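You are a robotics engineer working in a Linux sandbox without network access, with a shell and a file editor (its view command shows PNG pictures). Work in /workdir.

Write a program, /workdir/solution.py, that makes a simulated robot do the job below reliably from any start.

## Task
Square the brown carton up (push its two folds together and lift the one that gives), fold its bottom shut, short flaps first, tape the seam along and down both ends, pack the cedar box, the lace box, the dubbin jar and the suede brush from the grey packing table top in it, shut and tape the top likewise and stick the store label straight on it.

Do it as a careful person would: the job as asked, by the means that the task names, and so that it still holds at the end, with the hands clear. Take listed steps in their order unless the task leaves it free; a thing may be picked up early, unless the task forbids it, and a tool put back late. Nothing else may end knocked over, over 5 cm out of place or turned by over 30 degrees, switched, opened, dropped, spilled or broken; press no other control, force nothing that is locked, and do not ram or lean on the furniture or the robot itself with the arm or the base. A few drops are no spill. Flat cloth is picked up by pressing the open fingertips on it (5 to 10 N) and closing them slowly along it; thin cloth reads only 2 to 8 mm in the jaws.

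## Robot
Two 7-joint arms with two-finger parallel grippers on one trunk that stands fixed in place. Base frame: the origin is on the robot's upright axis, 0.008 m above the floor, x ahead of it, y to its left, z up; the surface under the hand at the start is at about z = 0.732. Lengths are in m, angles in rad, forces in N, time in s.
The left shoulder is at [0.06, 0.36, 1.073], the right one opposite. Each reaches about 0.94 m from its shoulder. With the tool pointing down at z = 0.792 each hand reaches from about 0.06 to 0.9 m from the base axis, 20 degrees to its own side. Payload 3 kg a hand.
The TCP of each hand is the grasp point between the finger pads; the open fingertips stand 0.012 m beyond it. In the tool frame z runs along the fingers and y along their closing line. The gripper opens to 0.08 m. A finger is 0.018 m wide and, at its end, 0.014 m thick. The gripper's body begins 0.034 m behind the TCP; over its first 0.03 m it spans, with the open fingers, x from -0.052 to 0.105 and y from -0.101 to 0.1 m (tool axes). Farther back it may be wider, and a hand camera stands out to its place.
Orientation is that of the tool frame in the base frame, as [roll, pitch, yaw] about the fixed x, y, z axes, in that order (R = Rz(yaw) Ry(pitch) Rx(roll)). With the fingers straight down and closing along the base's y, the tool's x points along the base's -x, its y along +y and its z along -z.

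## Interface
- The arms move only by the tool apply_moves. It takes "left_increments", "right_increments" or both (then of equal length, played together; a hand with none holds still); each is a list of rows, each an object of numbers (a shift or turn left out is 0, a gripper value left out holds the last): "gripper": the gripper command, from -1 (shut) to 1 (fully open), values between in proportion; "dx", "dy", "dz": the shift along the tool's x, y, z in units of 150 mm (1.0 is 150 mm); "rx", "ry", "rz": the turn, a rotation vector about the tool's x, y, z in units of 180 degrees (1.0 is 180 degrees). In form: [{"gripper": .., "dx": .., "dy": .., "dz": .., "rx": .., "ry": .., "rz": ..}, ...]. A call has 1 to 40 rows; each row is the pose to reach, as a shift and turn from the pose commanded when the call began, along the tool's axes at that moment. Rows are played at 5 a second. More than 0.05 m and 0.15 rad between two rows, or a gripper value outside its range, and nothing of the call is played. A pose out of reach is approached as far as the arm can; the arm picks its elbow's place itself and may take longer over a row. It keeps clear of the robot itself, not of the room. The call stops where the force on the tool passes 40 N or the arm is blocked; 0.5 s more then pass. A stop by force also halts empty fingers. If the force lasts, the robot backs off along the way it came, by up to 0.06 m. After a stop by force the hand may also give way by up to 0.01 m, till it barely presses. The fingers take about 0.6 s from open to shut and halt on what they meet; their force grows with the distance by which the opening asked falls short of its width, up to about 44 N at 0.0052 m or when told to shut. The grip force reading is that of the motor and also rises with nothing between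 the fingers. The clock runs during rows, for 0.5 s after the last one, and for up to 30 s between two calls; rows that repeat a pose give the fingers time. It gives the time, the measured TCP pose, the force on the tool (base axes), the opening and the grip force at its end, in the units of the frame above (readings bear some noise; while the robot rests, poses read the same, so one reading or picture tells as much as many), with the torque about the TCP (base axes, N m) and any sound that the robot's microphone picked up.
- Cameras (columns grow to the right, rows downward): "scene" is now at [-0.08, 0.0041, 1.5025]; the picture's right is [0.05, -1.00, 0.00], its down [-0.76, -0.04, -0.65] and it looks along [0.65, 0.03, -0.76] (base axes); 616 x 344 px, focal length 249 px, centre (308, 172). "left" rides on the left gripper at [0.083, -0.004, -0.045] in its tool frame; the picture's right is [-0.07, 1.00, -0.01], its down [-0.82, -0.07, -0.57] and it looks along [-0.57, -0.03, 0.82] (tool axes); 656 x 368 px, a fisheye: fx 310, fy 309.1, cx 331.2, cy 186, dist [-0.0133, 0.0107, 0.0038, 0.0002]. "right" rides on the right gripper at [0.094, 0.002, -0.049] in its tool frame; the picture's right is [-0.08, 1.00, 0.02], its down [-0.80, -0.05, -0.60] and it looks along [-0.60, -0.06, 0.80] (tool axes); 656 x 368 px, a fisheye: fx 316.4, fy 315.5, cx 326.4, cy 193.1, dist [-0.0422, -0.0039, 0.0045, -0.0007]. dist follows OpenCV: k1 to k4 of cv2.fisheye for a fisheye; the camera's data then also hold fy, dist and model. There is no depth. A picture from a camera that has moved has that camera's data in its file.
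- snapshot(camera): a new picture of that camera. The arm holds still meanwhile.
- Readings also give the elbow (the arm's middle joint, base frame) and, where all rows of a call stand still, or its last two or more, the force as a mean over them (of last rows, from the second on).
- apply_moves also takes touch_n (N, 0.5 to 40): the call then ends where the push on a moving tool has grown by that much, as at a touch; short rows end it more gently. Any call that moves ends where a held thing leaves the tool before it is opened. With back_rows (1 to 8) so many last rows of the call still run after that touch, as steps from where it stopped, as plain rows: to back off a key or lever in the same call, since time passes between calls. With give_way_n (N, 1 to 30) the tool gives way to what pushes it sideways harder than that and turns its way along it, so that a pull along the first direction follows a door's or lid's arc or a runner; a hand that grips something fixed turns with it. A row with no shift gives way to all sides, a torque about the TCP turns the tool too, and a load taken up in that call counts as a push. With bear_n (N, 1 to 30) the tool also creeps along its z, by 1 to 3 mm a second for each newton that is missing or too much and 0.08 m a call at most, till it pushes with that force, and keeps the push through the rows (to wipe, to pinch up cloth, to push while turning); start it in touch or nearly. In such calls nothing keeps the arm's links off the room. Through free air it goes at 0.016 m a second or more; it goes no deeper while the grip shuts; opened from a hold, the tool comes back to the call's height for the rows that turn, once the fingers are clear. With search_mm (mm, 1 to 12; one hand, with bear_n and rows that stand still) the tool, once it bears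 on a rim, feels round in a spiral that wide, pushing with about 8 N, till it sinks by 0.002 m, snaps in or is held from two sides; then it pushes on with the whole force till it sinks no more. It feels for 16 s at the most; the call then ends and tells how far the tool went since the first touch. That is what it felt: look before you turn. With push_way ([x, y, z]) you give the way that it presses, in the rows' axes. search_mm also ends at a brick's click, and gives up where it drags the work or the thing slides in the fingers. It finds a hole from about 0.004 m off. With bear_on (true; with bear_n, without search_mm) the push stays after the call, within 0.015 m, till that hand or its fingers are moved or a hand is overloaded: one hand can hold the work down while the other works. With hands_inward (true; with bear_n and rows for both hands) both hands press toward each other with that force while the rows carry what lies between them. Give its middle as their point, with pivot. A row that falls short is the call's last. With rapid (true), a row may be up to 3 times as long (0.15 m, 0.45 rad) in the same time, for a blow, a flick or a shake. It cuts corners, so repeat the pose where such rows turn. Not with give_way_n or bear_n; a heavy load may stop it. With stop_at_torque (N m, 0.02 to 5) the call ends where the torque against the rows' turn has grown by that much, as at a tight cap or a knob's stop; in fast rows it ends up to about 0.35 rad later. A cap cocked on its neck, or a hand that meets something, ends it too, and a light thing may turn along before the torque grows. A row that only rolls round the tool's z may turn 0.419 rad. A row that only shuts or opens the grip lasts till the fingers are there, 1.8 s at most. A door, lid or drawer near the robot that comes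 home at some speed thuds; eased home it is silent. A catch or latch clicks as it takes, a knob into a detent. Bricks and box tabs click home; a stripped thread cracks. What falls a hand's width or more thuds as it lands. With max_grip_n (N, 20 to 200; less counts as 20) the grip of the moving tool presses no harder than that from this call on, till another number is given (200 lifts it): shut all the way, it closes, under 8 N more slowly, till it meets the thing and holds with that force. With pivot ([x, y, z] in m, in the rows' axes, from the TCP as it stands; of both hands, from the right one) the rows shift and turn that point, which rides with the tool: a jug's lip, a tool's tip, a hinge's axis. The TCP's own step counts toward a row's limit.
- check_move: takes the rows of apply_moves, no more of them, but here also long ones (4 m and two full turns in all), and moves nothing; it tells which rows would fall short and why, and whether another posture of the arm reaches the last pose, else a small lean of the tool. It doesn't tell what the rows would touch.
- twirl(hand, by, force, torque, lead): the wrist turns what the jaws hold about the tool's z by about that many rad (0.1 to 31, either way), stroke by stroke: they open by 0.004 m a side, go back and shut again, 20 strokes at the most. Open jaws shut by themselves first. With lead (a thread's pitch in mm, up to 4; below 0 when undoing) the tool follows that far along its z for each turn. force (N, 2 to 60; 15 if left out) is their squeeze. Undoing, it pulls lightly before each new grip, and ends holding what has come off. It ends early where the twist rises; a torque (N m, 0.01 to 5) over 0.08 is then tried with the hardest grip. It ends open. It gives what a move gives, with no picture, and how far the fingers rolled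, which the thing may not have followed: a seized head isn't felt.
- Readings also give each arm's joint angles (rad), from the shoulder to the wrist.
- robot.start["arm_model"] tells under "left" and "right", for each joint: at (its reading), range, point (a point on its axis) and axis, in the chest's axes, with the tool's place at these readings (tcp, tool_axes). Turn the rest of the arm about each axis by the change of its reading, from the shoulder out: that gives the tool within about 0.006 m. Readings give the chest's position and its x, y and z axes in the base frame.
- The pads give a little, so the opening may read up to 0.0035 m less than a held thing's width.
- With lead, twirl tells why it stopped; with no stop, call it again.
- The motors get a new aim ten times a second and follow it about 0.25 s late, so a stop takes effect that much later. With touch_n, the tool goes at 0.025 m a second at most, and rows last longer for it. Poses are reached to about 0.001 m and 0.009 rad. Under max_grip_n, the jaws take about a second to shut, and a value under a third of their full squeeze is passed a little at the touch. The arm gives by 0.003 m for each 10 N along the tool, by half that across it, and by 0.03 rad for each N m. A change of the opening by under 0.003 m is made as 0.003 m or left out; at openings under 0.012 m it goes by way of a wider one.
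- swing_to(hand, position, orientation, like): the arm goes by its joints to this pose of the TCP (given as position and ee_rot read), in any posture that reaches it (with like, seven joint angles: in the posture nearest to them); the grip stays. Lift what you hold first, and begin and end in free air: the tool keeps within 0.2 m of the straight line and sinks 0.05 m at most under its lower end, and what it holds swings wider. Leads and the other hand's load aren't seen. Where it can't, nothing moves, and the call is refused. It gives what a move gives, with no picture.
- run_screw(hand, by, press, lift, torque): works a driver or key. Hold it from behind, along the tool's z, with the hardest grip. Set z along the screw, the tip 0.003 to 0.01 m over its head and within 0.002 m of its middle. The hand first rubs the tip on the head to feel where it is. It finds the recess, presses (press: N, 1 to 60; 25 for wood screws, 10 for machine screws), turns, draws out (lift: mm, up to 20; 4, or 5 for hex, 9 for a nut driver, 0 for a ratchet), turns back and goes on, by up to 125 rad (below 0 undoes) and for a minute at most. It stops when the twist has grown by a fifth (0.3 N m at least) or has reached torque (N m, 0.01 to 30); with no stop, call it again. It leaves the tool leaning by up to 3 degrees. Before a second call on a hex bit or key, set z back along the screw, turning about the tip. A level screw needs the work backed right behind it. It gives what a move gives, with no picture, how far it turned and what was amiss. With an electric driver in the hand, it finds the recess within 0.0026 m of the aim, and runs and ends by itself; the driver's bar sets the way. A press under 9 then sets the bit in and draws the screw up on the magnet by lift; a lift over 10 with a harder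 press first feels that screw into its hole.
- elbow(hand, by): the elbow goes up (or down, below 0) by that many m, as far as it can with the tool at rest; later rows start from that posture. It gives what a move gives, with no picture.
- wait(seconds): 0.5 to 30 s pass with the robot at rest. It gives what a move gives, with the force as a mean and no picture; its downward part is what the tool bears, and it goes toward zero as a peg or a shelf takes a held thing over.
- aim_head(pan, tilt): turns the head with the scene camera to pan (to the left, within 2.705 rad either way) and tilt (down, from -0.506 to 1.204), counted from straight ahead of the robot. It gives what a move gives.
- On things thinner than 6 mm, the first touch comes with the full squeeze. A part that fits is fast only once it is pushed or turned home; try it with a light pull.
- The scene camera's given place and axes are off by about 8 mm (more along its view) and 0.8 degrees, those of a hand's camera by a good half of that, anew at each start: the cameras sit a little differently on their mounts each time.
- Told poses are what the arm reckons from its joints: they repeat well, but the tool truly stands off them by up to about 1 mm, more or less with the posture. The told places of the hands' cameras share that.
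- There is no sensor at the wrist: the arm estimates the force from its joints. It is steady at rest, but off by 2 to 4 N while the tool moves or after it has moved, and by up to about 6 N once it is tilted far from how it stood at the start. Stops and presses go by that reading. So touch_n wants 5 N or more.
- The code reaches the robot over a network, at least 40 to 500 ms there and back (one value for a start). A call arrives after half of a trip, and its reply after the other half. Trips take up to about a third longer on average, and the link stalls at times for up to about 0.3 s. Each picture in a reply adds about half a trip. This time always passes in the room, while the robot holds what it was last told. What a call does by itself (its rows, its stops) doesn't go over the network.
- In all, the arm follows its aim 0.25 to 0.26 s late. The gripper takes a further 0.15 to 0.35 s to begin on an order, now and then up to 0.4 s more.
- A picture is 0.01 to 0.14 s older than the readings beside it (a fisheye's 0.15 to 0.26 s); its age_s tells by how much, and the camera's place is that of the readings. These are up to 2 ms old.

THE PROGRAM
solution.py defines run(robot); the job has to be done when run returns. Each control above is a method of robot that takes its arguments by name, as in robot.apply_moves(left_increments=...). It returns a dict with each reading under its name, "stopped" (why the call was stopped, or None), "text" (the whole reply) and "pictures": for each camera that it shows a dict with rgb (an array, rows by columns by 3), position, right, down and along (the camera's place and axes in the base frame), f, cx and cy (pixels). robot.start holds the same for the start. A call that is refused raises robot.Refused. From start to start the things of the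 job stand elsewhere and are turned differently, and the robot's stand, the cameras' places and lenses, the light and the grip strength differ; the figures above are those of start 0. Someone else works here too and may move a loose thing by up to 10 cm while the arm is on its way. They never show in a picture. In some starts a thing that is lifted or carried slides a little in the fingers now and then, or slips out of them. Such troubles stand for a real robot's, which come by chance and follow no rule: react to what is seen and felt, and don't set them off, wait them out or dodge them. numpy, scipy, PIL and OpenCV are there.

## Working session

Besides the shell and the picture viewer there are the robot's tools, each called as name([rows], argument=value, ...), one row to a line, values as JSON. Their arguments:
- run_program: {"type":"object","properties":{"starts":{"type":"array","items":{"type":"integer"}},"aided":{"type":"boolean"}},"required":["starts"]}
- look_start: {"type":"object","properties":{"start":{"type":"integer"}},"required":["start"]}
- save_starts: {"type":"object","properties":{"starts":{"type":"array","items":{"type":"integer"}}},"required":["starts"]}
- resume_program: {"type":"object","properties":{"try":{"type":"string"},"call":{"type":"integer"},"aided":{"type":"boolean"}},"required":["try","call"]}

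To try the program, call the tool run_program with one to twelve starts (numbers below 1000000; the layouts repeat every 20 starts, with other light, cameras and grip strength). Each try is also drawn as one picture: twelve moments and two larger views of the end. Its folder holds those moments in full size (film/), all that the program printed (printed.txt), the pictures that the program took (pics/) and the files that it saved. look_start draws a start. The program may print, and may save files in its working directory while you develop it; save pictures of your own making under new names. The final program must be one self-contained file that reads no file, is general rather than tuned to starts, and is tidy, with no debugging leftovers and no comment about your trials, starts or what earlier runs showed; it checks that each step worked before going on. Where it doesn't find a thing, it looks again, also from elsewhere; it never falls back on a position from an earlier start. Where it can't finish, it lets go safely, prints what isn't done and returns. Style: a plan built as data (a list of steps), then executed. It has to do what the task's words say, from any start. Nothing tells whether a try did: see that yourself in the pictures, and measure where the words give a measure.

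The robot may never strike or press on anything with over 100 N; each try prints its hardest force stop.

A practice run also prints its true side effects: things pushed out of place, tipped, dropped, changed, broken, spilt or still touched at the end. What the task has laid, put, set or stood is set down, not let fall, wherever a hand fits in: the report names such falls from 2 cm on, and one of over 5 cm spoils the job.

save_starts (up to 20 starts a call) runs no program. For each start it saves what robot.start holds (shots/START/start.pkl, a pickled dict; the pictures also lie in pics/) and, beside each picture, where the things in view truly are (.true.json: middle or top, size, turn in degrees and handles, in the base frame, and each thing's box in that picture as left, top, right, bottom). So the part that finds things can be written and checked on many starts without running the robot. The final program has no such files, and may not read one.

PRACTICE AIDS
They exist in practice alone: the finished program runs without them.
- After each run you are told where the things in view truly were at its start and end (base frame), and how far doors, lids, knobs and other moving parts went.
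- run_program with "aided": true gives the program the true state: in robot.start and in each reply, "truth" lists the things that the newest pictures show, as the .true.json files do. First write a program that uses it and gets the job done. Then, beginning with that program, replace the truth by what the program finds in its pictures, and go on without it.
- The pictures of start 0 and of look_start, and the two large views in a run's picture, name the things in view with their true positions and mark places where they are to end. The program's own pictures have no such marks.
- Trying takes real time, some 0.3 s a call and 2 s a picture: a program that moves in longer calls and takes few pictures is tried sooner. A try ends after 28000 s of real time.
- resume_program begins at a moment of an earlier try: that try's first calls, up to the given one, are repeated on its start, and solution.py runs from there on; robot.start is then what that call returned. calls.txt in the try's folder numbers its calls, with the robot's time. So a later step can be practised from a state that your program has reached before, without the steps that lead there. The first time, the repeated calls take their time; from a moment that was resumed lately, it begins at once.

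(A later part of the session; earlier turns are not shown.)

View /tmp/in.png

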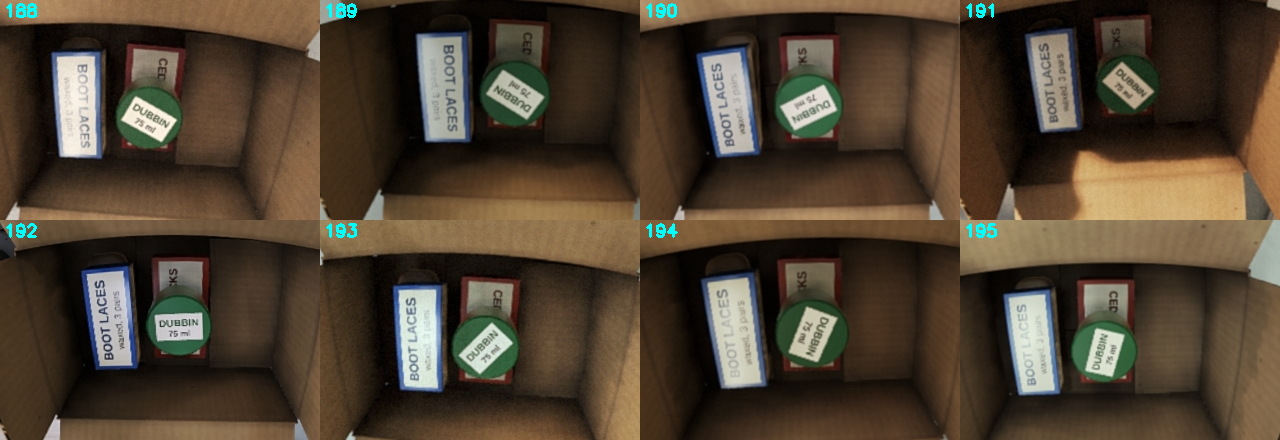

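View /tmp/in2.png

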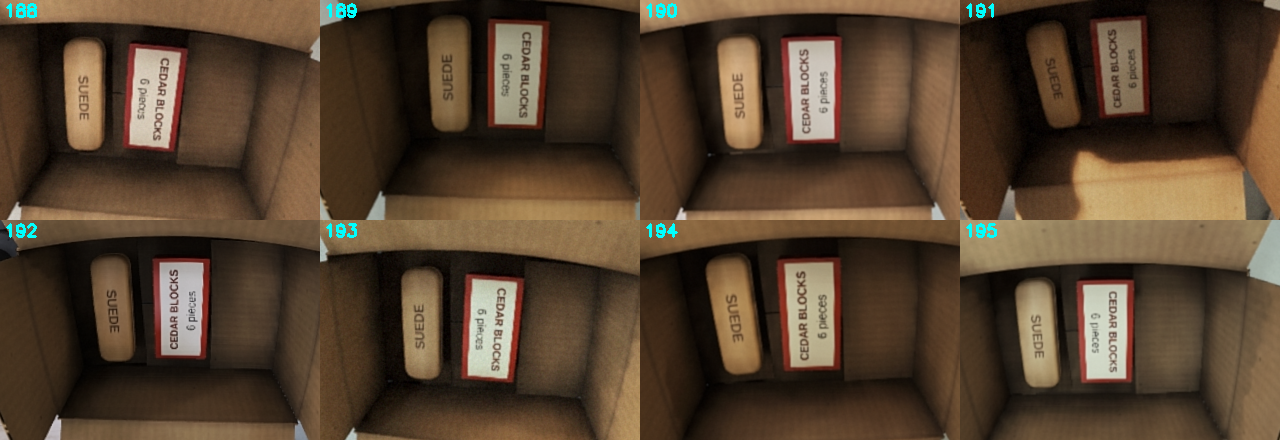

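View /tmp/bottom.png

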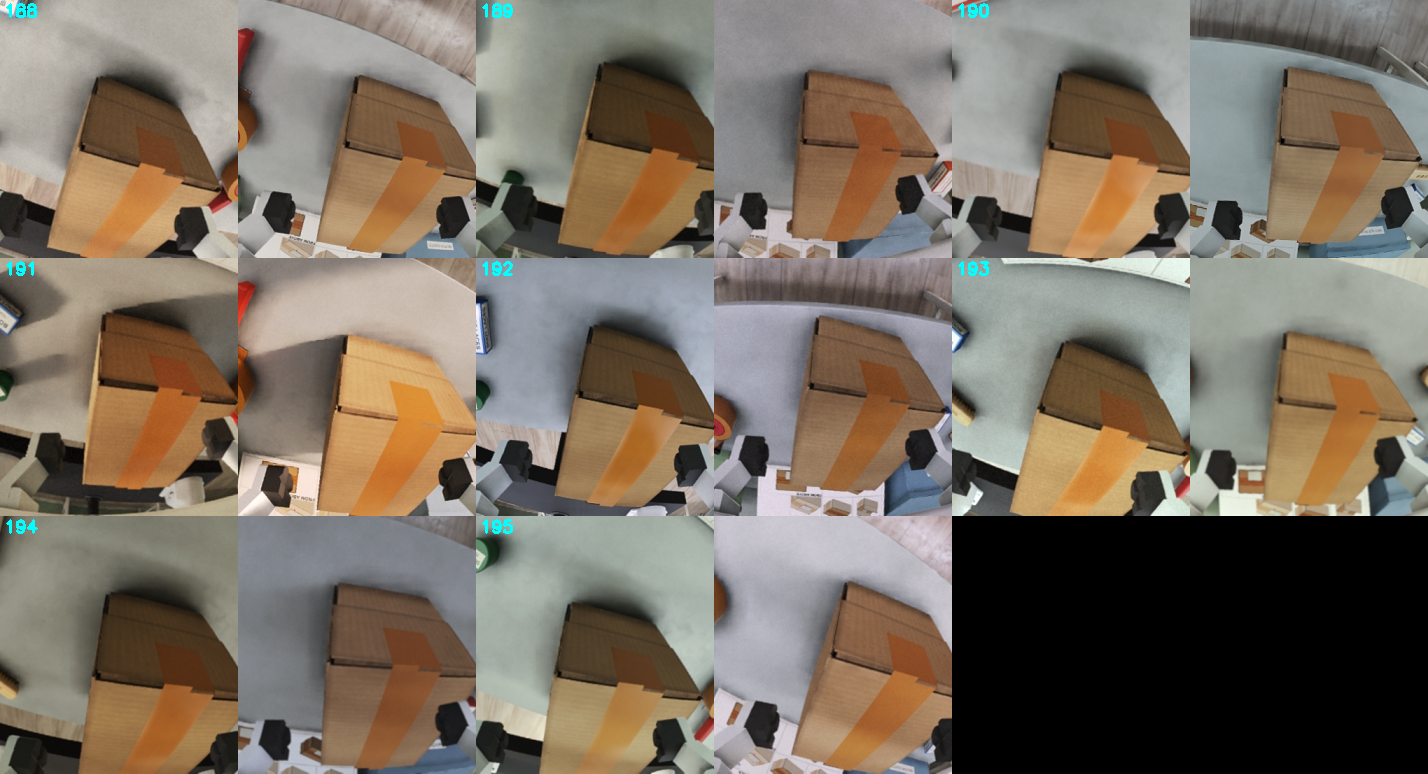

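View /tmp/top.png

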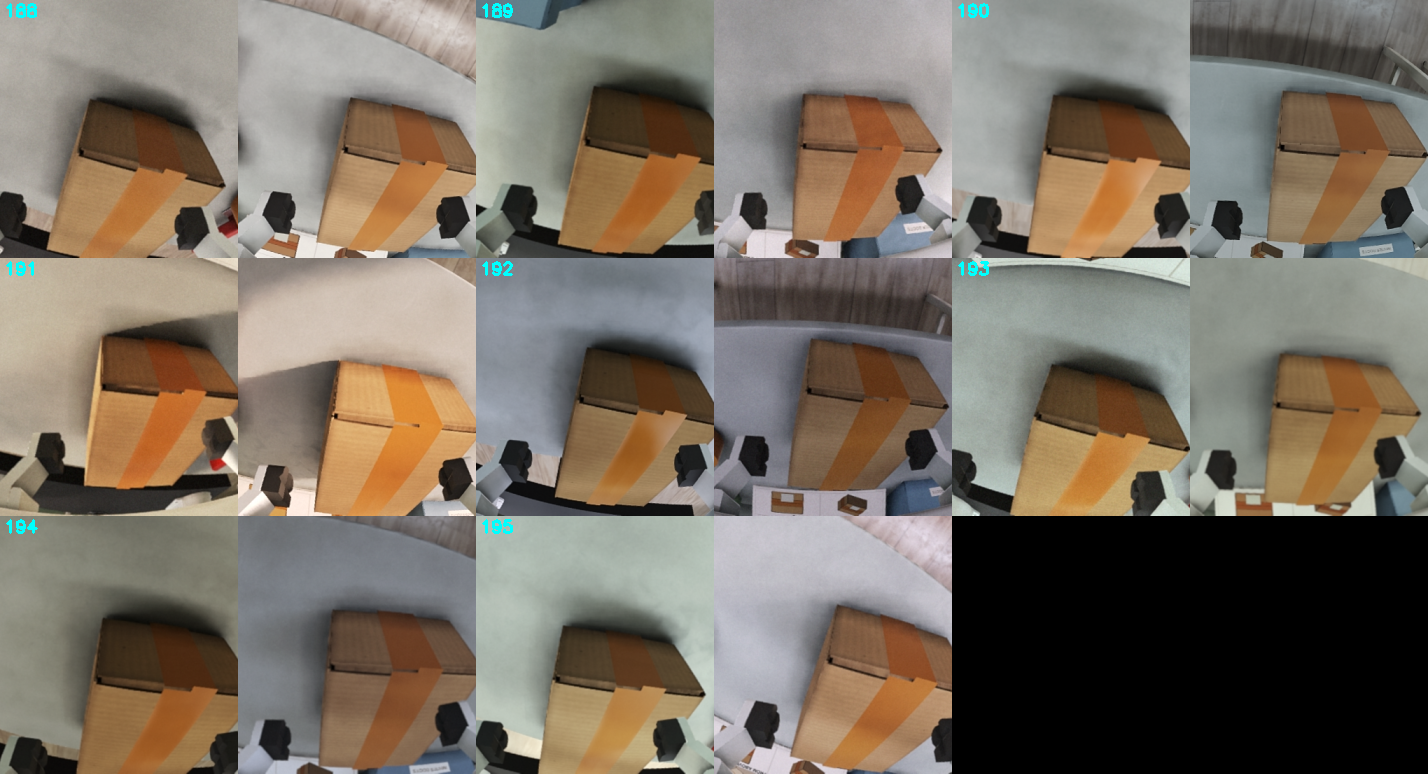

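View /tmp/label.png

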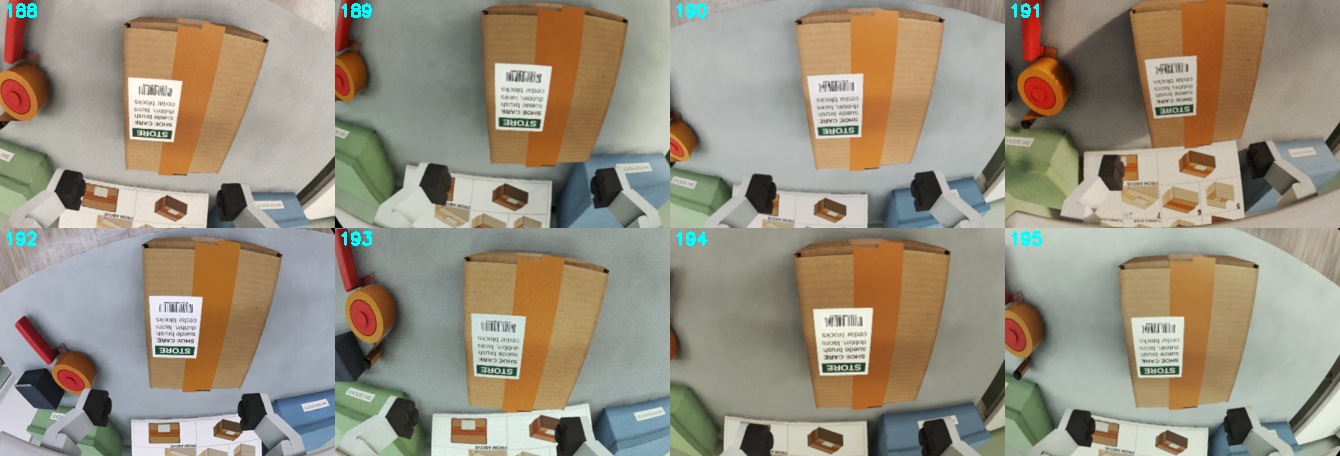

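```bash
cd /workdir && cmp solution.py dev/solution_121.py && echo "unchanged" && python3 -c "import ast;ast.parse(open('solution.py').read());print('parses')" && grep -nE "open\(|imread|imwrite|pickle|truth|np\.(load|save)" solution.py; for d in runs/121_* runs/122_*; do [ -d "$d" ] && { echo "== $d"; cut -c1-200 "$d/printed.txt" | head -30; }; done
```

```text
unchanged
parses
== runs/121_start176
The carton is packed, taped and labelled.
== runs/121_start177
The carton is packed, taped and labelled.
== runs/121_start178
The carton is packed, taped and labelled.
== runs/121_start179
Trying to tape the bottom: the right hand is empty
Trying to pack the cedar box: the left hand is empty
The carton is packed, taped and labelled.
== runs/121_start180
The carton is packed, taped and labelled.
== runs/121_start181
Trying to tape the bottom: the right hand is empty
The carton is packed, taped and labelled.
== runs/121_start182
The carton is packed, taped and labelled.
== runs/121_start183
The carton is packed, taped and labelled.
== runs/121_start184
The carton is packed, taped and labelled.
== runs/121_start185
The carton is packed, taped and labelled.
== runs/121_start186
The carton is packed, taped and labelled.
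== runs/121_start187
The carton is packed, taped and labelled.
== runs/122_start188
Trying to tape the bottom: the right hand is empty
Trying to tape the bottom: the right hand is empty
Trying to tape the top: the right hand is empty
The carton is packed, taped and labelled.
== runs/122_start189
Trying to make room on the table: stopped in row 1 (left hand): the force on the tool passed its limit at 40 N (the readings are from after the stop); the commanded pose is now the measured one
Trying to tape the bottom: the right hand is empty
The carton is packed, taped and labelled.
== runs/122_start190
Trying to tape the top: the tape does not run all along the seam and down both ends
The carton is packed, taped and labelled.
== runs/122_start191
The carton is packed, taped and labelled.
== runs/122_start192
The carton is packed, taped and labelled.
== runs/122_start193
Trying to make room on the table: the left hand is empty
The carton is packed, taped and labelled.
== runs/122_start194
Trying to pack the dubbin jar: the left hand is empty
Trying to pack the dubbin jar: the left hand is empty
The carton is packed, taped and labelled.
== runs/122_start195
Trying to pack the cedar box: the left hand is empty
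The carton is packed, taped and labelled.
```

```bash
cd /workdir && d=$(ls -d runs/122_*start189*/ | head -1); ls "$d"; grep -niE "40 N|force|blocked" "$d/calls.txt" | cut -c1-240 | head -10
```

```text
calls.txt
film
film.png
pics
printed.txt
solution.py
```

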